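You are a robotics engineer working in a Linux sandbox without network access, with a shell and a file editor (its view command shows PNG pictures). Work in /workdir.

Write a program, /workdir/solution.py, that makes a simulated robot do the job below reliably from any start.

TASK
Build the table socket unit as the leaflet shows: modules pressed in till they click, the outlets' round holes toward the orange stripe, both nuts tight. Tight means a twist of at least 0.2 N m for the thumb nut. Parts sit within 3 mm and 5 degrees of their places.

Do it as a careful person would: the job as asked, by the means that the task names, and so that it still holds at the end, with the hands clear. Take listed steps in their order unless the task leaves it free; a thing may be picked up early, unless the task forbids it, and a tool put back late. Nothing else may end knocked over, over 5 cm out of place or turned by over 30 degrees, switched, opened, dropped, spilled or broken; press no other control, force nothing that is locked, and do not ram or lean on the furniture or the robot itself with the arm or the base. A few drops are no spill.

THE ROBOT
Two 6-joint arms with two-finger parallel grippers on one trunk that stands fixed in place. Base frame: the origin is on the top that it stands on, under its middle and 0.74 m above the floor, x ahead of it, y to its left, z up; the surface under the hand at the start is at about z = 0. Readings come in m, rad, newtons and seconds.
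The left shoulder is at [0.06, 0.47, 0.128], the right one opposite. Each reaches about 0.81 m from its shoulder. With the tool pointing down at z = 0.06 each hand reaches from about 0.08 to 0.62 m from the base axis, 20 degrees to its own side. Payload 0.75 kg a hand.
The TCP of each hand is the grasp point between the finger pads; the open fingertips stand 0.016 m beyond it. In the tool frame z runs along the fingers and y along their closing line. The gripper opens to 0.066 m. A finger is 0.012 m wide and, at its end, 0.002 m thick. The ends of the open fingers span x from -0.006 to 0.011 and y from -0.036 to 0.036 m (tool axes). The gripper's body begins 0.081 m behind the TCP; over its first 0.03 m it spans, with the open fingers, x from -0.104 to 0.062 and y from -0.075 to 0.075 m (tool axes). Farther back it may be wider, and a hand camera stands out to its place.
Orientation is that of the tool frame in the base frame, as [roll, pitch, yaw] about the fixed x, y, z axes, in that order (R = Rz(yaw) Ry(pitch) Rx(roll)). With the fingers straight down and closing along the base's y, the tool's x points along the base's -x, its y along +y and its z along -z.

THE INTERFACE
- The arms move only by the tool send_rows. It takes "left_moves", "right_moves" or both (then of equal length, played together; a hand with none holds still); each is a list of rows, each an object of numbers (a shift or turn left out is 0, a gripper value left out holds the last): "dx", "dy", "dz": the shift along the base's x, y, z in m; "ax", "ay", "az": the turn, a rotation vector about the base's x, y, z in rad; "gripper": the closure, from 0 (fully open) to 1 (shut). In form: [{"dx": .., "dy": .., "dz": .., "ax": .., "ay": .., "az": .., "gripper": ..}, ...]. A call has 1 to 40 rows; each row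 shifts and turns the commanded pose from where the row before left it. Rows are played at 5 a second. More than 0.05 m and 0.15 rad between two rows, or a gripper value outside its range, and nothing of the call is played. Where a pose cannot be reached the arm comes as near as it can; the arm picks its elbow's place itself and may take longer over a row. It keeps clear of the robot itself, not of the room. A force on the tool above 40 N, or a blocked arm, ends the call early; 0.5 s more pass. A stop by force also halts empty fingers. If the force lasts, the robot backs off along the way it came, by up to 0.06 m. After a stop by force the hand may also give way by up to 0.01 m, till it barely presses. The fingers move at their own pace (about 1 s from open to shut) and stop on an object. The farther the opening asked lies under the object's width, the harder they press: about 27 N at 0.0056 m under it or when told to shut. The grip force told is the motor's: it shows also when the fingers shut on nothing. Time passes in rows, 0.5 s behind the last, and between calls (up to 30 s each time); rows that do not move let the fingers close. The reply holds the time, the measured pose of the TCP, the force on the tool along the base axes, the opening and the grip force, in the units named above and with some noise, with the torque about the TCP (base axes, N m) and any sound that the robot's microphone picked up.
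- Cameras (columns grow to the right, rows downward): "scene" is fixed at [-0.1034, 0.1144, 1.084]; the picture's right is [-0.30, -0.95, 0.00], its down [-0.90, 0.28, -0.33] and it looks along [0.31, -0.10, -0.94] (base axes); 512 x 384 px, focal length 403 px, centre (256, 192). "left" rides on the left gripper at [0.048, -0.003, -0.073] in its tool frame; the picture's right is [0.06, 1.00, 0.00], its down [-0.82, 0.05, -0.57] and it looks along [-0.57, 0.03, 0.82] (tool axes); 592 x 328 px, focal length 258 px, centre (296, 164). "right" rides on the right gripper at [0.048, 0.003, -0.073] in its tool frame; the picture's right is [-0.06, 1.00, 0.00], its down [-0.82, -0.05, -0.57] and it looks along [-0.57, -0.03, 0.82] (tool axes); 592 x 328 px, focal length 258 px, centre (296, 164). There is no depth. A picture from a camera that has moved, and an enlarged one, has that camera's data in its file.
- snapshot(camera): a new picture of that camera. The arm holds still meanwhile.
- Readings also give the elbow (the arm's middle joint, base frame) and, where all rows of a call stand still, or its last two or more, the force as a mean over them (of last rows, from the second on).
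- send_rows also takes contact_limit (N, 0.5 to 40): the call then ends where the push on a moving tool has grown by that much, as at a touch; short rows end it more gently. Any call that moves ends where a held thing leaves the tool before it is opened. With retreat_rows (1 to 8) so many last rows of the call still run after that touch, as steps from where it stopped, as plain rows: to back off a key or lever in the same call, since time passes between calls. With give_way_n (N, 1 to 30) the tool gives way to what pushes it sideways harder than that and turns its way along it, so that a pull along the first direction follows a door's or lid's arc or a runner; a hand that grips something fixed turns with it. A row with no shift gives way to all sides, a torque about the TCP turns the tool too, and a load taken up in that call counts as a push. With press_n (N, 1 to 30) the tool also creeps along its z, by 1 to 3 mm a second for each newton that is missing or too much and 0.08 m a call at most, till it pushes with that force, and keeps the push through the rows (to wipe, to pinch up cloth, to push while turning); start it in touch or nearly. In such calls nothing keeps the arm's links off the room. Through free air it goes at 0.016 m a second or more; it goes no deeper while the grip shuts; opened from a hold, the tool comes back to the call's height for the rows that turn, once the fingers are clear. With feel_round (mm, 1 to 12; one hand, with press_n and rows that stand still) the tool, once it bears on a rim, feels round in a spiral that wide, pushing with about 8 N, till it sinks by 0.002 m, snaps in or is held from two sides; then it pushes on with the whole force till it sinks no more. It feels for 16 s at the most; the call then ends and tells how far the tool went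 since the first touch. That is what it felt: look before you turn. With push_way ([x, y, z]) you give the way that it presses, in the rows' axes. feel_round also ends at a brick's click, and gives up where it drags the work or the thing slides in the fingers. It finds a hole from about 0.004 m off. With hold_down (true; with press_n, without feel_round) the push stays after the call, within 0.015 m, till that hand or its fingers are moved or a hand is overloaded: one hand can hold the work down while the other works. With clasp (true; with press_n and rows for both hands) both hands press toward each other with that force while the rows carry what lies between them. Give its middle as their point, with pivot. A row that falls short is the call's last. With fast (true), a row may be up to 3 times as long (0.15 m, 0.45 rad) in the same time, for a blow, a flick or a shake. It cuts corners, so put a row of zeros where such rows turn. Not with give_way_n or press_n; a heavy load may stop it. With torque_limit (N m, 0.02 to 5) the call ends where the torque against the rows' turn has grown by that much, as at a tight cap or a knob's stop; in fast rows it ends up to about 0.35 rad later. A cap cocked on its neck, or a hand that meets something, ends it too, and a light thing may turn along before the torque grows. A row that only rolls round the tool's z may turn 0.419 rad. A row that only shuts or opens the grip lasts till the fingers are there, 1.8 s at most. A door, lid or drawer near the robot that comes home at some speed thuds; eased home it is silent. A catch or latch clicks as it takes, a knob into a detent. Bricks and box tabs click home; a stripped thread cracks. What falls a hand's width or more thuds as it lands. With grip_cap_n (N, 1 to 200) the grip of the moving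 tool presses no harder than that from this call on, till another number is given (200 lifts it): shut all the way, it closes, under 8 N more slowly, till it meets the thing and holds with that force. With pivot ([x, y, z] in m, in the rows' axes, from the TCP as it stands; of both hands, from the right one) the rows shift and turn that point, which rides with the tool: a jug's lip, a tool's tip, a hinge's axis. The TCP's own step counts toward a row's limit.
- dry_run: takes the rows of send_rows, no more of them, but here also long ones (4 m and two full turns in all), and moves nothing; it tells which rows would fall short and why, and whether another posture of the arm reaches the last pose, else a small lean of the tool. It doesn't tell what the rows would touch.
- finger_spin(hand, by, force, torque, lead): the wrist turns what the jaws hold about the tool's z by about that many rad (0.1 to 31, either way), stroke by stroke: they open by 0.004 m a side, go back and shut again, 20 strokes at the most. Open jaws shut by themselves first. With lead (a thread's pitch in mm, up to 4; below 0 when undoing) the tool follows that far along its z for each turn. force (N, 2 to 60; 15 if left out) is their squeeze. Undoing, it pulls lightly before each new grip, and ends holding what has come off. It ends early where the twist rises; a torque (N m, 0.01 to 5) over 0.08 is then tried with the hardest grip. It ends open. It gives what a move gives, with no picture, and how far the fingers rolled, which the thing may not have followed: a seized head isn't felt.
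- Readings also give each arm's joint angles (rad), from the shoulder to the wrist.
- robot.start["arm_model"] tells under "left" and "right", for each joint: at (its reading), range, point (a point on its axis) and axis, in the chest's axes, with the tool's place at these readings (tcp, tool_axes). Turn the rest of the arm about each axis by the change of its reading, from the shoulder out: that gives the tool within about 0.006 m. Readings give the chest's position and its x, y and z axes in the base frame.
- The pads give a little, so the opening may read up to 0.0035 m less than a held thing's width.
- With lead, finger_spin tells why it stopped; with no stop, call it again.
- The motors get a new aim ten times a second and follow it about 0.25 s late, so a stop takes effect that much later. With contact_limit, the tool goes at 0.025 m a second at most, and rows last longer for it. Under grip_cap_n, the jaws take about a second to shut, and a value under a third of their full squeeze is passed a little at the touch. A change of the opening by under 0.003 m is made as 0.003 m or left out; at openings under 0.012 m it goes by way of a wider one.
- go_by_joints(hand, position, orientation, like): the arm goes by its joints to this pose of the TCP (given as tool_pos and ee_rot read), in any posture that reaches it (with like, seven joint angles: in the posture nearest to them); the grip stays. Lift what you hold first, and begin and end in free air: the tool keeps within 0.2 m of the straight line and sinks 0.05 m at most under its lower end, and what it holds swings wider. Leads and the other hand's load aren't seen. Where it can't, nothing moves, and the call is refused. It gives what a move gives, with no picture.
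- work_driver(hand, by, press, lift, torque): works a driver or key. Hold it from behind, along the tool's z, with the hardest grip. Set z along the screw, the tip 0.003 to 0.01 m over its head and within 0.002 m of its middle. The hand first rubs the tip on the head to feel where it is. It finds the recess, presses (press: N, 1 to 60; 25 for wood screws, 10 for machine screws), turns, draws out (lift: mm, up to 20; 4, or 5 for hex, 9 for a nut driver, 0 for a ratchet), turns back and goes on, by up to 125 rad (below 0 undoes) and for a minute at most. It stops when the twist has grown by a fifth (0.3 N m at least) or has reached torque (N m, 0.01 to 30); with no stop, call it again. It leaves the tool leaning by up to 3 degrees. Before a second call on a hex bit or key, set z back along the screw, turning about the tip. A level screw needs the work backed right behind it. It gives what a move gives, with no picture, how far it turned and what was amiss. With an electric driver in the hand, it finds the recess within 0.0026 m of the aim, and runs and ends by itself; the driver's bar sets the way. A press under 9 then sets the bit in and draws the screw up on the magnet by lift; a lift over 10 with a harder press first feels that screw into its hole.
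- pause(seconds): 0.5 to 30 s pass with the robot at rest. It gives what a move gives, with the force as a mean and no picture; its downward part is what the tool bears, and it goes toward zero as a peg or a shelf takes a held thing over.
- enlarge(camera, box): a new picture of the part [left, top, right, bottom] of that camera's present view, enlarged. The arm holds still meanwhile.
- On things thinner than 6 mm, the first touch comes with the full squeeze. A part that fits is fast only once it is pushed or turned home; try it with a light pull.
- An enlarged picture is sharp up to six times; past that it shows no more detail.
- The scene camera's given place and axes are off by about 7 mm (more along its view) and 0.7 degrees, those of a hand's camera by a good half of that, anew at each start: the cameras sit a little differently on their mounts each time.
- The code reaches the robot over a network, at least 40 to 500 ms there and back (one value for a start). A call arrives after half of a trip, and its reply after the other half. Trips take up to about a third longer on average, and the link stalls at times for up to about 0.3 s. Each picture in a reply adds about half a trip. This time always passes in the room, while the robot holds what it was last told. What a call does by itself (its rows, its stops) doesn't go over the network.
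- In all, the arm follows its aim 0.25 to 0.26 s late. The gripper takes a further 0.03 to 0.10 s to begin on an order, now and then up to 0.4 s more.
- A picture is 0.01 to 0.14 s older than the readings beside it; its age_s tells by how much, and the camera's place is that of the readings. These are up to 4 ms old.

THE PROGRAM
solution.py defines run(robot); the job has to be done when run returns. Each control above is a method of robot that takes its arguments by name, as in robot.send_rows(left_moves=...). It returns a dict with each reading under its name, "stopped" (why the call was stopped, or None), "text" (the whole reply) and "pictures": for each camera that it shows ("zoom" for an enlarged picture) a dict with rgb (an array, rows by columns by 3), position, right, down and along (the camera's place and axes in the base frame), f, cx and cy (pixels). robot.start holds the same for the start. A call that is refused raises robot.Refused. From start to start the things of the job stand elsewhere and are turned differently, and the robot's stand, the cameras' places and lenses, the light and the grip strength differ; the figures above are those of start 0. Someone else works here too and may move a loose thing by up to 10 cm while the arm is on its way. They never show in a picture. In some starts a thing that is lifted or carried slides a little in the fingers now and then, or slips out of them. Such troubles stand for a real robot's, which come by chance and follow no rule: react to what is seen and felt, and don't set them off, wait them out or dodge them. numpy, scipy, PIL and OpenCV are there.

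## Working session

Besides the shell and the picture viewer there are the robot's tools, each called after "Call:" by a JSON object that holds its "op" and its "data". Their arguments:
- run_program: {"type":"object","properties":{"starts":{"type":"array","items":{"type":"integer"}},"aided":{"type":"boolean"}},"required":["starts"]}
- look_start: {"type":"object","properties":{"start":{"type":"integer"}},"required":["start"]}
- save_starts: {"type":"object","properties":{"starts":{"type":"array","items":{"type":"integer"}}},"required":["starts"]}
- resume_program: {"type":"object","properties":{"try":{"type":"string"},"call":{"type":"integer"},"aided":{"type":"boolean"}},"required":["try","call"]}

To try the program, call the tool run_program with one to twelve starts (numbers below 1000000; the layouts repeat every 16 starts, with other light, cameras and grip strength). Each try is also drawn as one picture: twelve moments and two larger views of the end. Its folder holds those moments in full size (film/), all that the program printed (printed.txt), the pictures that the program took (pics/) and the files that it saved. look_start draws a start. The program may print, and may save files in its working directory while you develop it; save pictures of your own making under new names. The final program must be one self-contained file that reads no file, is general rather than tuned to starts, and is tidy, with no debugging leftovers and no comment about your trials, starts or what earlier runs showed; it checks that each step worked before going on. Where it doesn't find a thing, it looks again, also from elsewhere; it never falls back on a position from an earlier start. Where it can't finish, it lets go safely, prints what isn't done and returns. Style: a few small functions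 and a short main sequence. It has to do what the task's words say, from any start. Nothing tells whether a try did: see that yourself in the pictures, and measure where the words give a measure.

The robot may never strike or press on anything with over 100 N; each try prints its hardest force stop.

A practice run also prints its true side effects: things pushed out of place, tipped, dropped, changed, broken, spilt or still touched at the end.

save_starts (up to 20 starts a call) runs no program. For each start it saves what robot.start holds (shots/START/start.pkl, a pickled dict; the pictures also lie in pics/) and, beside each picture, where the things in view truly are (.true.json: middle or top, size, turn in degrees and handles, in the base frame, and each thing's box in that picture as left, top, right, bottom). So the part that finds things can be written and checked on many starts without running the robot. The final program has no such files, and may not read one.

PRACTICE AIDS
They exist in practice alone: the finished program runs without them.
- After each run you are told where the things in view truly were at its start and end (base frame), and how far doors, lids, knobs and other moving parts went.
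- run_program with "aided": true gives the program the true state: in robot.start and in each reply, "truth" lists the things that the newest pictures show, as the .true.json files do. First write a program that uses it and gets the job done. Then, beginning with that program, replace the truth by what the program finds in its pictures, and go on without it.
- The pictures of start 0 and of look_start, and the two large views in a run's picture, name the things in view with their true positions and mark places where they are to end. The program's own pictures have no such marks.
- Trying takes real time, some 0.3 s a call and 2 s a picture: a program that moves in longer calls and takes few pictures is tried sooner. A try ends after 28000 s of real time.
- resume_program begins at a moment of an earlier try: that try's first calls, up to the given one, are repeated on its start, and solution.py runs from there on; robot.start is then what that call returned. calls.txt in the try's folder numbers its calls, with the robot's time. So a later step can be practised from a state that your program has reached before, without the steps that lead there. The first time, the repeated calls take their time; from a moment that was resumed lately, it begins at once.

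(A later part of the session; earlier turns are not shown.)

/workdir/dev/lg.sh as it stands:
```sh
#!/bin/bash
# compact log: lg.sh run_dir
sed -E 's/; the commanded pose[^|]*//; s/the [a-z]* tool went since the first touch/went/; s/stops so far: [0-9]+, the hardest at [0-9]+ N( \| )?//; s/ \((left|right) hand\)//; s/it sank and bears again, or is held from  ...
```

Call:
{"op": "run_program", "data": {"starts": [34,37,40,42,43,44,46,47,48,49,51,55], "aided": true}}

```text
start 34: the program ran to its end; ended at 1627 s after 644 calls; force stops 0; side effects: none; picture: runs/029_start34/film.png
truly, at the start (base frame, m): socket housing middle [0.26, 0.02, 0.038], turned -89.0 degrees; face plate middle [0.421, 0.024, 0.03], turned -89.0 degrees; fuse module middle [0.202, -0.345, 0.027], turned 174.0 degrees; outlet module middle [0.233, 0.23, 0.027], turned -5.0 degrees; outlet module middle [0.365, -0.161, 0.027], turned 153.0 degrees; outlet module middle [0.469, 0.297, 0.027], turned 126.0 degrees; charger module middle [0.177, -0.193, 0.023], turned 97.0 degrees; video module middle [0.206, 0.345, 0.027], turned -124.0 degrees; network module middle [0.351, 0.236, 0.027], turned 110.0 degrees; audio module middle [0.342, -0.344, 0.027], turned 102.0 degrees; thumb nut middle [0.4, 0.38, 0.018], turned 42.0 degrees; thumb nut middle [0.457, -0.275, 0.018], turned -3.0 degrees; socket kit board middle [0.338, 0.022, 0.009], turned -89.0 degrees; socket unit leaflet middle [0.623, 0.0, 0.133], turned -90.0 degrees
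truly, at the end (base frame, m): socket housing middle [0.259, 0.021, 0.038], turned -88.0 degrees; face plate middle [0.259, 0.02, 0.062], turned 92.0 degrees; fuse module middle [0.23, 0.098, 0.041], turned 92.0 degrees; outlet module middle [0.232, 0.046, 0.041], turned -88.0 degrees; outlet module middle [0.233, -0.006, 0.041], turned -88.0 degrees; outlet module middle [0.235, -0.058, 0.041], turned -88.0 degrees; charger module middle [0.282, 0.099, 0.041], turned 92.0 degrees; video module middle [0.284, 0.047, 0.041], turned 91.0 degrees; network module middle [0.285, -0.005, 0.041], turned -88.0 degrees; audio module middle [0.287, -0.056, 0.041], turned -178.0 degrees; thumb nut middle [0.255, 0.143, 0.066], turned -132.0 degrees; thumb nut middle [0.262, -0.101, 0.066], turned 89.0 degrees
Mishap: injected
Mishap: injected
Mishap: injected
Mishap: injected
Mishap: injected
The socket unit is built.

start 37: the program ran to its end; ended at 1210 s after 343 calls; force stops 0; side effects: none; picture: runs/029_start37/film.png
truly, at the start (base frame, m): socket housing middle [0.262, 0.022, 0.038], turned -90.0 degrees; face plate middle [0.423, 0.022, 0.03], turned -90.0 degrees; fuse module middle [0.251, -0.172, 0.027], turned 91.0 degrees; outlet module middle [0.367, 0.303, 0.027], turned 15.0 degrees; outlet module middle [0.382, -0.157, 0.027], turned -167.0 degrees; outlet module middle [0.224, 0.402, 0.025], turned -176.0 degrees; charger module middle [0.429, -0.226, 0.027], turned -175.0 degrees; video module middle [0.184, 0.311, 0.026], turned -26.0 degrees; network module middle [0.349, 0.198, 0.027], turned 176.0 degrees; audio module middle [0.372, -0.359, 0.025], turned -163.0 degrees; thumb nut middle [0.486, 0.286, 0.018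], turned -136.0 degrees; thumb nut middle [0.377, -0.212, 0.018], turned -176.0 degrees; socket kit board middle [0.34, 0.022, 0.009], turned -90.0 degrees; socket unit leaflet middle [0.605, -0.02, 0.133], turned -89.0 degrees
truly, at the end (base frame, m): socket housing middle [0.262, 0.022, 0.038], turned -90.0 degrees; face plate middle [0.423, 0.022, 0.03], turned -90.0 degrees; fuse module middle [0.251, -0.172, 0.027], turned 91.0 degrees; outlet module middle [0.367, 0.303, 0.027], turned 15.0 degrees; outlet module middle [0.382, -0.157, 0.027], turned -167.0 degrees; outlet module middle [0.224, 0.402, 0.024], turned -176.0 degrees; charger module middle [0.288, 0.1, 0.041], turned -90.0 degrees; video module middle [0.288, 0.048, 0.041], turned -90.0 degrees; network module middle [0.289, -0.006, 0.058], turned 180.0 degrees; audio module middle [0.372, -0.359, 0.024], turned -163.0 degrees; thumb nut middle [0.486, 0.286, 0.018], turned -136.0 degrees; thumb nut middle [0.377, -0.212, 0.018], turned -176.0 degrees
Mishap: injected
Mishap: the network is no longer where it was
Mishap: injected
Mishap: injected
Mishap: no loose network is to be seen
Mishap: no loose network is to be seen
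Mishap: no loose network is to be seen
Not built in: network, audio, fuse, outlet, outlet, outlet, plate, nut, nut.

start 40: the program ran to its end; ended at 1817 s after 617 calls; force stops 0; side effects: none; picture: runs/029_start40/film.png
truly, at the start (base frame, m): socket housing middle [0.262, 0.022, 0.038], turned -90.0 degrees; face plate middle [0.423, 0.022, 0.03], turned -90.0 degrees; fuse module middle [0.191, -0.176, 0.027], turned -95.0 degrees; outlet module middle [0.176, 0.239, 0.024], turned 16.0 degrees; outlet module middle [0.319, -0.174, 0.027], turned 23.0 degrees; outlet module middle [0.284, 0.405, 0.024], turned 114.0 degrees; charger module middle [0.472, -0.206, 0.027], turned -111.0 degrees; video module middle [0.178, 0.363, 0.024], turned -10.0 degrees; network module middle [0.325, 0.232, 0.027], turned -104.0 degrees; audio module middle [0.197, -0.363, 0.024], turned 66.0 degrees; thumb nut middle [0.411, 0.291, 0.018], turned -90.0 degrees; thumb nut middle [0.415, -0.307, 0.018], turned 109.0 degrees; socket kit board middle [0.34, 0.022, 0.009], turned -90.0 degrees; socket unit leaflet middle [0.615, 0.022, 0.133], turned -90.0 degrees
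truly, at the end (base frame, m): socket housing middle [0.259, 0.019, 0.038], turned -88.0 degrees; face plate middle [0.34, 0.008, 0.063], turned 174.0 degrees; fuse module middle [0.231, 0.096, 0.041], turned 91.0 degrees; outlet module middle [0.233, 0.044, 0.041], turned -89.0 degrees; outlet module middle [0.234, -0.008, 0.041], turned -88.0 degrees; outlet module middle [0.235, -0.06, 0.041], turned -89.0 degrees; charger module middle [0.283, 0.097, 0.041], turned -89.0 degrees; video module middle [0.285, 0.045, 0.041], turned 92.0 degrees; network module middle [0.286, -0.007, 0.041], turned 92.0 degrees; audio module middle [0.287, -0.059, 0.041], turned -178.0 degrees; thumb nut middle [0.411, 0.291, 0.018], turned -90.0 degrees; thumb nut middle [0.415, -0.307, 0.018], turned 109.0 degrees
Mishap: injected
Mishap: injected
Mishap: injected
Mishap: injected
Mishap: the housing is not to be seen
Mishap: the housing is not to be seen
Mishap: the housing is not to be seen
Mishap: the housing is not to be seen
Mishap: the housing is not to be seen
Not built in: plate, nut, nut.

start 42: the program ran to its end; ended at 1432 s after 507 calls; force stops 0; side effects: none; picture: runs/029_start42/film.png
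truly, at the start (base frame, m): socket housing middle [0.252, 0.005, 0.038], turned -92.0 degrees; face plate middle [0.413, 0.001, 0.03], turned -92.0 degrees; fuse module middle [0.286, -0.342, 0.027], turned 72.0 degrees; outlet module middle [0.277, 0.211, 0.027], turned -87.0 degrees; outlet module middle [0.336, -0.181, 0.027], turned 68.0 degrees; outlet module middle [0.224, 0.383, 0.026], turned -64.0 degrees; charger module middle [0.212, -0.204, 0.027], turned -116.0 degrees; video module middle [0.177, 0.279, 0.025], turned -55.0 degrees; network module middle [0.466, 0.188, 0.027], turned -10.0 degrees; audio module middle [0.442, -0.221, 0.027], turned -114.0 degrees; thumb nut middle [0.31, 0.363, 0.018], turned 100.0 degrees; thumb nut middle [0.387, -0.349, 0.018], turned 97.0 degrees; socket kit board middle [0.33, 0.003, 0.009], turned -92.0 degrees; socket unit leaflet middle [0.615, 0.022, 0.133], turned -90.0 degrees
truly, at the end (base frame, m): socket housing middle [0.248, 0.001, 0.038], turned -93.0 degrees; face plate middle [0.248, 0.0, 0.062], turned 87.0 degrees; fuse module middle [0.226, 0.08, 0.041], turned -93.0 degrees; outlet module middle [0.223, 0.028, 0.041], turned -93.0 degrees; outlet module middle [0.22, -0.024, 0.041], turned -93.0 degrees; outlet module middle [0.218, -0.076, 0.041], turned -92.0 degrees; charger module middle [0.278, 0.077, 0.041], turned 87.0 degrees; video module middle [0.275, 0.025, 0.041], turned -93.0 degrees; network module middle [0.272, -0.027, 0.041], turned 87.0 degrees; audio module middle [0.27, -0.079, 0.041], turned 87.0 degrees; thumb nut middle [0.254, 0.122, 0.066], turned 161.0 degrees; thumb nut middle [0.241, -0.121, 0.066], turned -75.0 degrees
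Mishap: injected
The socket unit is built.

start 43: the program ran to its end; ended at 4257 s after 1398 calls; force stops 0; side effects: none; picture: runs/029_start43/film.png
truly, at the start (base frame, m): socket housing middle [0.262, -0.028, 0.038], turned -90.0 degrees; face plate middle [0.423, -0.028, 0.03], turned -90.0 degrees; fuse module middle [0.232, -0.354, 0.027], turned 34.0 degrees; outlet module middle [0.179, 0.338, 0.025], turned -139.0 degrees; outlet module middle [0.315, -0.222, 0.027], turned 44.0 degrees; outlet module middle [0.365, 0.354, 0.024], turned -5.0 degrees; charger module middle [0.242, -0.266, 0.027], turned -16.0 degrees; video module middle [0.437, 0.293, 0.027], turned -138.0 degrees; network module middle [0.403, 0.156, 0.027], turned -10.0 degrees; audio module middle [0.348, -0.299, 0.027], turned -133.0 degrees; thumb nut middle [0.297, 0.328, 0.018], turned 154.0 degrees; thumb nut middle [0.428, -0.331, 0.018], turned -75.0 degrees; socket kit board middle [0.34, -0.028, 0.009], turned -90.0 degrees; socket unit leaflet middle [0.612, -0.002, 0.133], turned -88.0 degrees
truly, at the end (base frame, m): socket housing middle [0.252, -0.031, 0.038], turned -94.0 degrees; face plate middle [0.252, -0.032, 0.062], turned 86.0 degrees; fuse module middle [0.231, 0.048, 0.041], turned -95.0 degrees; outlet module middle [0.224, -0.056, 0.041], turned -94.0 degrees; outlet module middle [0.228, -0.004, 0.041], turned -94.0 degrees; outlet module middle [0.221, -0.108, 0.041], turned -94.0 degrees; charger module middle [0.283, 0.045, 0.041], turned 86.0 degrees; video module middle [0.28, -0.007, 0.041], turned -94.0 degrees; network module middle [0.276, -0.059, 0.041], turned -94.0 degrees; audio module middle [0.273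, -0.111, 0.041], turned -94.0 degrees; thumb nut middle [0.26, 0.09, 0.066], turned -138.0 degrees; thumb nut middle [0.22, -0.261, 0.018], turned -115.0 degrees
Mishap: injected
Mishap: the charger is no longer where it was
Mishap: injected
Mishap: injected
Mishap: no loose network is to be seen
Mishap: no loose network is to be seen
Mishap: injected
Mishap: the plate does not sit in its place
Mishap: injected
Mishap: the nut does not go in
Mishap: stopped in row 4 (right hand): the held thing left the tool; the commanded pose is now the measured one
Mishap: the nut does not go in
Mishap: stopped in row 3 (right hand): the held thing left the tool; the commanded pose is now the measured one
Mishap: the nut does not go in
Not built in: nut.

start 44: the program ran to its end; ended at 3131 s after 845 calls; force stops 0; side effects: none; picture: runs/029_start44/film.png
truly, at the start (base frame, m): socket housing middle [0.259, -0.074, 0.038], turned -89.0 degrees; face plate middle [0.42, -0.07, 0.03], turned -89.0 degrees; fuse module middle [0.474, -0.383, 0.027], turned 87.0 degrees; outlet module middle [0.457, 0.239, 0.027], turned 76.0 degrees; outlet module middle [0.358, -0.26, 0.027], turned -125.0 degrees; outlet module middle [0.181, 0.306, 0.025], turned -63.0 degrees; charger module middle [0.242, -0.285, 0.027], turned 6.0 degrees; video module middle [0.21, 0.118, 0.027], turned -5.0 degrees; network module middle [0.317, 0.137, 0.027], turned -103.0 degrees; audio module middle [0.393, -0.431, 0.027], turned 125.0 degrees; thumb nut middle [0.406, 0.16, 0.018], turned -89.0 degrees; thumb nut middle [0.388, -0.366, 0.018], turned 128.0 degrees; socket kit board middle [0.337, -0.072, 0.009], turned -89.0 degrees; socket unit leaflet middle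 [0.617, -0.054, 0.133], turned -89.0 degrees
truly, at the end (base frame, m): socket housing middle [0.258, -0.072, 0.038], turned -88.0 degrees; face plate middle [0.257, -0.073, 0.062], turned 92.0 degrees; fuse module middle [0.229, 0.005, 0.041], turned -178.0 degrees; outlet module middle [0.233, -0.099, 0.041], turned -88.0 degrees; outlet module middle [0.231, -0.047, 0.041], turned -88.0 degrees; outlet module middle [0.235, -0.151, 0.041], turned -88.0 degrees; charger module middle [0.281, 0.006, 0.041], turned 92.0 degrees; video module middle [0.283, -0.045, 0.041], turned 92.0 degrees; network module middle [0.285, -0.097, 0.041], turned -88.0 degrees; audio module middle [0.287, -0.149, 0.041], turned -178.0 degrees; thumb nut middle [0.253, 0.049, 0.066], turned -12.0 degrees; thumb nut middle [0.397, -0.2, 0.023], turned 49.0 degrees
Mishap: stopped in row 4 (left hand): the held thing left the tool; the commanded pose is now the measured one
Mishap: injected
Mishap: injected
Mishap: the network is not in the hand as it should be
Mishap: stopped in row 1 (left hand): the held thing left the tool; the commanded pose is now the measured one
Mishap: injected
Mishap: injected
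Mishap: injected
Mishap: no loose nut is to be seen
Mishap: no loose nut is to be seen
Mishap: no loose nut is to be seen
Mishap: no loose nut is to be seen
Not built in: nut.

start 46: the program ran to its end; ended at 1531 s after 594 calls; force stops 0; side effects: none; picture: runs/029_start46/film.png
truly, at the start (base frame, m): socket housing middle [0.229, 0.037, 0.038], turned 105.0 degrees; face plate middle [0.42, 0.021, 0.03], turned -90.0 degrees; fuse module middle [0.209, -0.321, 0.027], turned 111.0 degrees; outlet module middle [0.237, 0.232, 0.027], turned -6.0 degrees; outlet module middle [0.321, -0.188, 0.027], turned -98.0 degrees; outlet module middle [0.438, 0.276, 0.027], turned -45.0 degrees; charger module middle [0.287, -0.274, 0.027], turned 106.0 degrees; video module middle [0.441, 0.362, 0.027], turned 113.0 degrees; network module middle [0.344, 0.231, 0.027], turned 174.0 degrees; audio module middle [0.477, -0.284, 0.027], turned -54.0 degrees; thumb nut middle [0.385, -0.342, 0.018], turned 106.0 degrees; socket kit board middle [0.337, 0.022, 0.009], turned -90.0 degrees; socket unit leaflet middle [0.615, 0.022, 0.133], turned -90.0 degrees
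truly, at the end (base frame, m): socket housing middle [0.226, 0.04, 0.038], turned 106.0 degrees; face plate middle [0.226, 0.039, 0.062], turned -74.0 degrees; fuse module middle [0.273, -0.028, 0.041], turned -164.0 degrees; outlet module middle [0.243, 0.072, 0.041], turned 106.0 degrees; outlet module middle [0.258, 0.022, 0.041], turned 106.0 degrees; outlet module middle [0.228, 0.122, 0.041], turned 106.0 degrees; charger module middle [0.223, -0.042, 0.041], turned 107.0 degrees; video module middle [0.208, 0.008, 0.041], turned -74.0 degrees; network module middle [0.193, 0.058, 0.041], turned 106.0 degrees; audio module middle [0.179, 0.107, 0.041], turned -74.0 degrees; thumb nut middle [0.191, 0.157, 0.066], turned 64.0 degrees; thumb nut middle [0.26, -0.077, 0.066], turned -58.0 degrees
Mishap: injected
Mishap: the charger is no longer where it was
Mishap: injected
Mishap: the plate does not sit in its place
Mishap: the plate does not sit in its place
Mishap: injected
Mishap: injected
The socket unit is built.

start 47: the program ran to its end; ended at 1189 s after 514 calls; force stops 0; side effects: none; picture: runs/029_start47/film.png
truly, at the start (base frame, m): socket housing middle [0.197, 0.04, 0.036], turned -130.0 degrees; face plate middle [0.417, 0.032, 0.03], turned -90.0 degrees; fuse module middle [0.199, -0.313, 0.027], turned 160.0 degrees; outlet module middle [0.369, 0.329, 0.027], turned 1.0 degrees; outlet module middle [0.421, -0.176, 0.027], turned 79.0 degrees; charger module middle [0.198, -0.185, 0.027], turned 26.0 degrees; video module middle [0.318, 0.41, 0.025], turned -174.0 degrees; network module middle [0.407, 0.218, 0.027], turned 180.0 degrees; audio module middle [0.394, -0.329, 0.027], turned -177.0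 degrees; thumb nut middle [0.446, 0.338, 0.018], turned 24.0 degrees; thumb nut middle [0.447, -0.268, 0.018], turned -72.0 degrees; socket kit board middle [0.334, 0.031, 0.009], turned -90.0 degrees; socket unit leaflet middle [0.606, -0.019, 0.133], turned -91.0 degrees
truly, at the end (base frame, m): socket housing middle [0.193, 0.044, 0.036], turned -129.0 degrees; face plate middle [0.206, 0.03, 0.074], turned -129.0 degrees; fuse module middle [0.222, 0.121, 0.041], turned -39.0 degrees; outlet module middle [0.123, 0.0, 0.036], turned -129.0 degrees; outlet module middle [0.156, 0.04, 0.038], turned -129.0 degrees; outlet module middle [0.189, 0.08, 0.039], turned -129.0 degrees; charger module middle [0.262, 0.088, 0.043], turned -129.0 degrees; video module middle [0.229, 0.047, 0.041], turned -129.0 degrees; network module middle [0.196, 0.007, 0.04], turned 51.0 degrees; audio module middle [0.163, -0.033, 0.038], turned -129.0 degrees; thumb nut middle [0.446, 0.338, 0.018], turned 24.0 degrees; thumb nut middle [0.447, -0.268, 0.018], turned -72.0 degrees
Mishap: injected
Mishap: injected
Mishap: injected
Mishap: injected
Mishap: the plate is no longer where it was
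Mishap: the plate is no longer where it was
Mishap: the plate is no longer where it was
Mishap: the plate is no longer where it was
Mishap: the housing is not to be seen
Not built in: plate, nut, nut.

start 48: the program ran to its end; ended at 2155 s after 883 calls; force stops 0; side effects: none; picture: runs/029_start48/film.png
truly, at the start (base frame, m): socket housing middle [0.212, -0.028, 0.038], turned -90.0 degrees; face plate middle [0.373, -0.028, 0.03], turned -90.0 degrees; fuse module middle [0.35, -0.365, 0.027], turned 158.0 degrees; outlet module middle [0.197, 0.269, 0.027], turned -39.0 degrees; outlet module middle [0.275, -0.238, 0.027], turned -98.0 degrees; outlet module middle [0.217, 0.353, 0.024], turned -162.0 degrees; charger module middle [0.132, -0.287, 0.025], turned 176.0 degrees; video module middle [0.318, 0.31, 0.027], turned 109.0 degrees; network module middle [0.323, 0.183, 0.027], turned -136.0 degrees; audio module middle [0.244, -0.384, 0.027], turned 99.0 degrees; thumb nut middle [0.131, 0.259, 0.014], turned 167.0 degrees; thumb nut middle [0.439, -0.274, 0.018], turned -166.0 degrees; socket kit board middle [0.29, -0.028, 0.009], turned -90.0 degrees; socket unit leaflet middle [0.559, -0.018, 0.133], turned -91.0 degrees
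truly, at the end (base frame, m): socket housing middle [0.212, -0.027, 0.038], turned -90.0 degrees; face plate middle [0.375, -0.026, 0.03], turned -90.0 degrees; fuse module middle [0.186, 0.051, 0.041], turned -90.0 degrees; outlet module middle [0.186, -0.053, 0.041], turned -90.0 degrees; outlet module middle [0.186, -0.001, 0.041], turned -90.0 degrees; outlet module middle [0.186, -0.105, 0.041], turned -90.0 degrees; charger module middle [0.238, 0.051, 0.041], turned -90.0 degrees; video module middle [0.238, -0.001, 0.041], turned 90.0 degrees; network module middle [0.238, -0.053, 0.041], turned -90.0 degrees; audio module middle [0.238, -0.105, 0.041], turned 180.0 degrees; thumb nut middle [0.212, 0.095, 0.066], turned -178.0 degrees; thumb nut middle [0.357, -0.295, 0.018], turned -152.0 degrees
Mishap: injected
Mishap: injected
Mishap: injected
Mishap: injected
Mishap: the nut does not sit in its place
Mishap: the nut does not go in
Mishap: the nut does not sit in its place
Mishap: the nut does not go in
Mishap: the nut does not go in
Mishap: the nut is no longer where it was
Not built in: nut, nut.

start 49: the program ran to its end; ended at 1700 s after 687 calls; force stops 0; side effects: none; picture: runs/029_start49/film.png
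truly, at the start (base frame, m): socket housing middle [0.262, 0.022, 0.038], turned -90.0 degrees; face plate middle [0.423, 0.022, 0.03], turned -90.0 degrees; fuse module middle [0.22, -0.251, 0.027], turned -9.0 degrees; outlet module middle [0.252, 0.215, 0.027], turned 115.0 degrees; outlet module middle [0.325, -0.188, 0.027], turned -98.0 degrees; outlet module middle [0.432, 0.32, 0.027], turned 67.0 degrees; charger module middle [0.449, -0.305, 0.027], turned 69.0 degrees; video module middle [0.278, 0.401, 0.025], turned -75.0 degrees; network module middle [0.325, 0.232, 0.027], turned -104.0 degrees; audio module middle [0.332, -0.298, 0.027], turned 113.0 degrees; thumb nut middle [0.345, 0.367, 0.018], turned 105.0 degrees; thumb nut middle [0.468, -0.201, 0.018], turned 53.0 degrees; socket kit board middle [0.34, 0.022, 0.009], turned -90.0 degrees; socket unit leaflet middle [0.616, 0.045, 0.133], turned -89.0 degrees
truly, at the end (base frame, m): socket housing middle [0.262, 0.022, 0.038], turned -90.0 degrees; face plate middle [0.262, 0.022, 0.062], turned 90.0 degrees; fuse module middle [0.236, 0.1, 0.041], turned -90.0 degrees; outlet module middle [0.236, 0.048, 0.041], turned -90.0 degrees; outlet module middle [0.236, -0.004, 0.041], turned -90.0 degrees; outlet module middle [0.235, -0.056, 0.041], turned -90.0 degrees; charger module middle [0.288, 0.1, 0.041], turned 89.0 degrees; video module middle [0.288, 0.048, 0.041], turned 90.0 degrees; network module middle [0.288, -0.004, 0.041], turned 90.0 degrees; audio module middle [0.287, -0.056, 0.041], turned 180.0 degrees; thumb nut middle [0.262, 0.144, 0.066], turned 137.0 degrees; thumb nut middle [0.261, -0.1, 0.066], turned -102.0 degrees
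Mishap: injected
Mishap: injected
Mishap: injected
Mishap: stopped in row 11 (left hand): the held thing left the tool; the commanded pose is now the measured one
Mishap: stopped in row 4 (right hand): the held thing left the tool; the commanded pose is now the measured one
Mishap: injected
Mishap: injected
The socket unit is built.

start 51: the program ran to its end; ended at 1417 s after 314 calls; force stops 0; side effects: none; picture: runs/029_start51/film.png
truly, at the start (base frame, m): socket housing middle [0.191, 0.014, 0.036], turned -83.0 degrees; face plate middle [0.423, 0.022, 0.03], turned -90.0 degrees; fuse module middle [0.309, -0.338, 0.027], turned -14.0 degrees; outlet module middle [0.438, 0.316, 0.027], turned 74.0 degrees; outlet module middle [0.41, -0.173, 0.027], turned 178.0 degrees; outlet module middle [0.32, 0.383, 0.027], turned 136.0 degrees; charger module middle [0.174, -0.24, 0.023], turned -94.0 degrees; video module middle [0.249, 0.302, 0.027], turned -90.0 degrees; network module middle [0.31, 0.224, 0.027], turned -77.0 degrees; audio module middle [0.319, -0.25, 0.027], turned 131.0 degrees; thumb nut middle [0.499, 0.286, 0.014], turned 26.0 degrees; thumb nut middle [0.442, -0.23, 0.018], turned 2.0 degrees; socket kit board middle [0.34, 0.022, 0.009], turned -90.0 degrees; socket unit leaflet middle [0.615, 0.029, 0.133], turned -89.0 degrees
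truly, at the end (base frame, m): socket housing middle [0.191, 0.014, 0.036], turned -83.0 degrees; face plate middle [0.423, 0.022, 0.03], turned -90.0 degrees; fuse module middle [0.309, -0.338, 0.027], turned -14.0 degrees; outlet module middle [0.438, 0.316, 0.027], turned 74.0 degrees; outlet module middle [0.41, -0.173, 0.027], turned 178.0 degrees; outlet module middle [0.32, 0.383, 0.027], turned 136.0 degrees; charger module middle [0.212, 0.046, 0.058], turned 6.0 degrees; video module middle [0.249, 0.302, 0.027], turned -90.0 degrees; network module middle [0.31, 0.224, 0.027], turned -77.0 degrees; audio module middle [0.319, -0.25, 0.027], turned 131.0 degrees; thumb nut middle [0.499, 0.286, 0.014], turned 26.0 degrees; thumb nut middle [0.442, -0.23, 0.018], turned 2.0 degrees
Mishap: injected
Mishap: no loose charger is to be seen
Mishap: no loose charger is to be seen
Mishap: no loose charger is to be seen
Mishap: no loose charger is to be seen
Mishap: no loose charger is to be seen
Not built in: charger, video, network, audio, fuse, outlet, outlet, outlet, plate, nut, nut.

start 55: the program ran to its end; ended at 2037 s after 734 calls; force stops 0; side effects: none; picture: runs/029_start55/film.png
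truly, at the start (base frame, m): socket housing middle [0.191, 0.018, 0.036], turned -77.0 degrees; face plate middle [0.423, 0.022, 0.03], turned -90.0 degrees; fuse module middle [0.204, -0.342, 0.027], turned 48.0 degrees; outlet module middle [0.21, 0.302, 0.027], turned 159.0 degrees; outlet module middle [0.392, -0.192, 0.027], turned 93.0 degrees; outlet module middle [0.298, 0.345, 0.027], turned -10.0 degrees; charger module middle [0.298, -0.268, 0.027], turned -30.0 degrees; video module middle [0.375, 0.406, 0.024], turned -142.0 degrees; network module middle [0.365, 0.228, 0.027], turned 12.0 degrees; audio module middle [0.469, -0.237, 0.027], turned 88.0 degrees; thumb nut middle [0.468, 0.242, 0.018], turned -180.0 degrees; thumb nut middle [0.202, -0.228, 0.018], turned -144.0 degrees; socket kit board middle [0.34, 0.022, 0.009], turned -90.0 degrees; socket unit leaflet middle [0.611, 0.065, 0.133], turned -89.0 degrees
truly, at the end (base frame, m): socket housing middle [0.187, 0.012, 0.036], turned -78.0 degrees; face plate middle [0.185, 0.012, 0.06], turned 102.0 degrees; fuse module middle [0.146, 0.083, 0.035], turned -78.0 degrees; outlet module middle [0.156, 0.032, 0.036], turned -78.0 degrees; outlet module middle [0.167, -0.019, 0.037], turned -78.0 degrees; outlet module middle [0.178, -0.07, 0.038], turned -78.0 degrees; charger module middle [0.196, 0.094, 0.04], turned -78.0 degrees; video module middle [0.207, 0.043, 0.041], turned 102.0 degrees; network module middle [0.218, -0.008, 0.042], turned -78.0 degrees; audio module middle [0.228, -0.059, 0.043], turned 12.0 degrees; thumb nut middle [0.159, 0.131, 0.062], turned -155.0 degrees; thumb nut middle [0.209, -0.108, 0.066], turned 117.0 degrees
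Mishap: injected
Mishap: the video is no longer where it was
Mishap: injected
Mishap: injected
Mishap: injected
Mishap: injected
Mishap: injected
The socket unit is built.
```

```bash
cd /workdir
bash dev/lg.sh runs/029_start48 | sed -n '/===== nut 0/,/===== nut 2/p' | grep -v "False" | cut -c1-150 | head -40; for s in 43 46; do bash dev/lg.sh runs/029_start$s | grep -B8 -A4 -m1 "plate does not sit" | cut -c1-150; done
```

```text
[1012] ===== nut 0
[1022] part nut [ 130.85 258.24 18.62 35.99 -7.34 -158.06] 0.77 True True 0.25
[1022] plan nut 0.53
[1022] left [ 0. -0. -4. -0. 0. -60.] 0.014 True [ 130.85 258.24 18.62 35.99 -7.34 -158.06]
[1028] pregrasp [-0.43 0.85 -0. 0.87 0.64 -0.37] 0.74
[1037] held [-0.06 -0.01 -0.13 -0.96 -0.13 0.33] 0.76 0.026
[1041] held [ 0.61 1.18 -2.05 2.24 -1.03 -0.5 ] 0.68 0.026
[1041] H [ 0.04 -1.06 -0.08 0.15 -0.21 0.05] 0.78
[1041] at [ 2.83 0.08 40.92 1.46 -0.82 -0.18]
[1045] held [ 0.2 0.05 -0.24 0.8 0.46 0.25] 0.66 0.026
[1045] H [ 0.73 -0.02 -0.39 0.06 -0.11 -0.12] 0.82
[1045] at [-1.62 -0.05 24.35 0.55 0.57 0.1 ]
[1061] # 432 send_rows went: [0.0007, -0.0011, -0.0021] | row 2: SANK
[1061] held [ 0.14 0.1 0.24 3.64 -1.15 -4.53] 0.69 0.0258
[1061] H [ 0.04 0.11 0.32 -0.33 0.2 0.08] 0.83
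[1061] at [ 0.34 0.88 5.42 3.82 -1.61 -4.97]
[1127] # 434 finger_spin fingers rolled: 17.977 | strokes: 7
[1137] H [-0.82 0.11 0.15 -0.28 -0.02 -0.11] 0.77
[1137] seat [ 0.15 -0.4 4.43 -2.73 -4.89 11.27] 0.65
[1208] # 443 finger_spin fingers rolled: 17.453 | strokes: 7
[1217] H [ 0.26 0.08 -0.25 -0.26 -0.08 0.02] 0.76
[1217] seat [ 0.22 -0.57 0.53 -2.17 -5.12 8.28] 0.62
[1231] twist [ 0. -0.01 0. -0.01 0.01]
[1257] # 457 finger_spin fingers rolled: 2.705 | strokes: 4 | stopped: the twist at the wrist rose to the torque asked for
[1264] H [ 0.31 -0.06 0.13 0.66 -0.02 0.07] 0.8
[1264] seat [ 0.46 -0.2 1.03 -0.63 -3.15 2. ] 0.44
[1264] TROUBLE the nut does not sit in its place
[1264] ===== nut 1
[1267] H [ 0.12 0.06 -0.06 -0. -0.01 0.05] 0.79
[1267] seat [-0.71 -0.32 5.43 0.28 -2.64 3.72] 0.42
[1277] part nut [ 442.7 -274.59 25.59 2.18 1.42 -165.72] 0.78 True True 0.25
[1277] plan nut 2.03
[1286] pregrasp [-0.25 0.34 1.57 -4.86 -5.08 -0.93] 0.71
[1295] held [-1.79 0.59 0.63 4.07 2.48 0.83] 0.73 0.0262
[1295] rest 0.36
[1295] set down [ 367.7 -208.66 31.4 0. 180. 0. ] [ 364.81 -209.05 27.7 1.18 -4.32 30.97]
[1316] part nut [ 366.84 -209.98 25.46 1.74 0.99 -178.66] 0.77 True True 0.25
[1316] plan nut 2.0
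[1322] pregrasp [0.46 0.28 1.57 0.47 0.8 0.03] 0.81
[1330] held [-0.17 -0.04 -0.31 -0.36 -0.74 0.16] 0.75 0.026
[2061] held [-0.14 0.08 0.5 -0.3 -0.45 -0.16] 0.71 0.0048
[2066] DROP plate 15 [ 339.28 -17.28 137.51 11.53 -175.3 0.96]
[2066] TROUBLE injected
[2066] ===== plate 1
[2082] H [ 0.4 0.47 -0.19 0.09 -0.23 -0.05] 0.55
[2082] seat [ 1.46 -0.31 -7.51 0.41 0.44 0.01] 0.62
[2086] H [-0.03 -0.17 0.12 -0.08 -0.11 0.06] 0.53
[2086] seat [ 1.56 -0.14 -7.37 0.01 0.61 -0.02] 0.54
[2086] TROUBLE the plate does not sit in its place
[2086] ===== plate 2
[2098] H [-0.39 0.07 0.35 0.05 0.45 -0.06] 0.33
[2126] stripe 106.87726 0 0.61 [264.76 -29.09 47.93 0.49 -0.71 -89.88]
[2137] stripe 104.40945 23.173264 0.6 [265.38 -29.63 47.48 0.16 -0.71 -89.88]
[788] held [ 1.92 0.14 1.83 -0.16 -0.22 0.12] 0.69 0.0048
[792] DROP plate 9 [ 352.54 13.8 136.24 42.13 -169.97 2.98]
[792] TROUBLE injected
[792] ===== plate 1
[806] H [-0.8 0.57 -0.71 -0.43 -0.07 0.08] 0.91
[806] seat [ 0.28 0.71 -7.95 -1.11 0.07 -0.07] 0.58
[808] H [-0.02 0.12 -0.05 0.01 -0.12 -0.08] 0.92
[808] seat [ 0.82 -0.4 -7.57 1.01 0.27 -0. ] 0.55
[808] TROUBLE the plate does not sit in its place
[808] ===== plate 2
[811] H [-0.23 -0.24 0.04 -0.06 0.1 0.01] 0.95
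[811] seat [ 0.62 0.67 -7.85 -1.19 0.14 -0.03] 0.62
[814] H [ 0.4 0.05 0.18 0.1 -0. -0.03] 0.92
```

```bash
cd /workdir; ls; ls src dev; wc -l src/*.py
```

```text
__pycache__
dev
pics
runs
shots
solution.py
src
start0
dev:
a.png
a1.py
a2.py
b.png
base.py
build.sh
calls.py
chaos.py
core.py
e_collect.py
e_geo.py
e_geo2.py
e_hyst.py
e_hyst2.py
e_ins.py
e_mod.py
e_plate.py
e_torque.py
e_tumble.py
fits5.pkl
g1.py
g2.py
g3.py
g4.py
g5.py
g6.py
g7.py
kin.py
lg.sh
m0.png
m1.png
m2.png
m3.png
mk_chaos.sh
mk_resume.sh
mont.py
nuts.pkl
pstats.py
stats.py
sub.py
t1.py
t10.py
t11.py
t12.py
t13.py
t14.py
t15.py
t16.py
t17.py
t18.py
t19.py
t2.py
t20.py
t21.py
t22.py
t23.py
t24.py
t25.py
t26.py
t27.py
t3.py
t30.py
t31.py
t32.py
t33.py
t4.py
t5.py
t6.py
t7.py
t8.py
t9.py
tile.py
tt.py
tv.py
undef.py
v1.py
vis0.py

src:
a_base.py
b_shapes.py
c_view.py
d_arm.py
e_calib.py
f_parts.py
g_bench.py
h_handle.py
i_job.py
y_dev.py
z_main.py
   69 src/a_base.py
  104 src/b_shapes.py
  164 src/c_view.py
  178 src/d_arm.py
   26 src/e_calib.py
  132 src/f_parts.py
  228 src/g_bench.py
  134 src/h_handle.py
  148 src/i_job.py
   36 src/y_dev.py
   35 src/z_main.py
 1254 total
```

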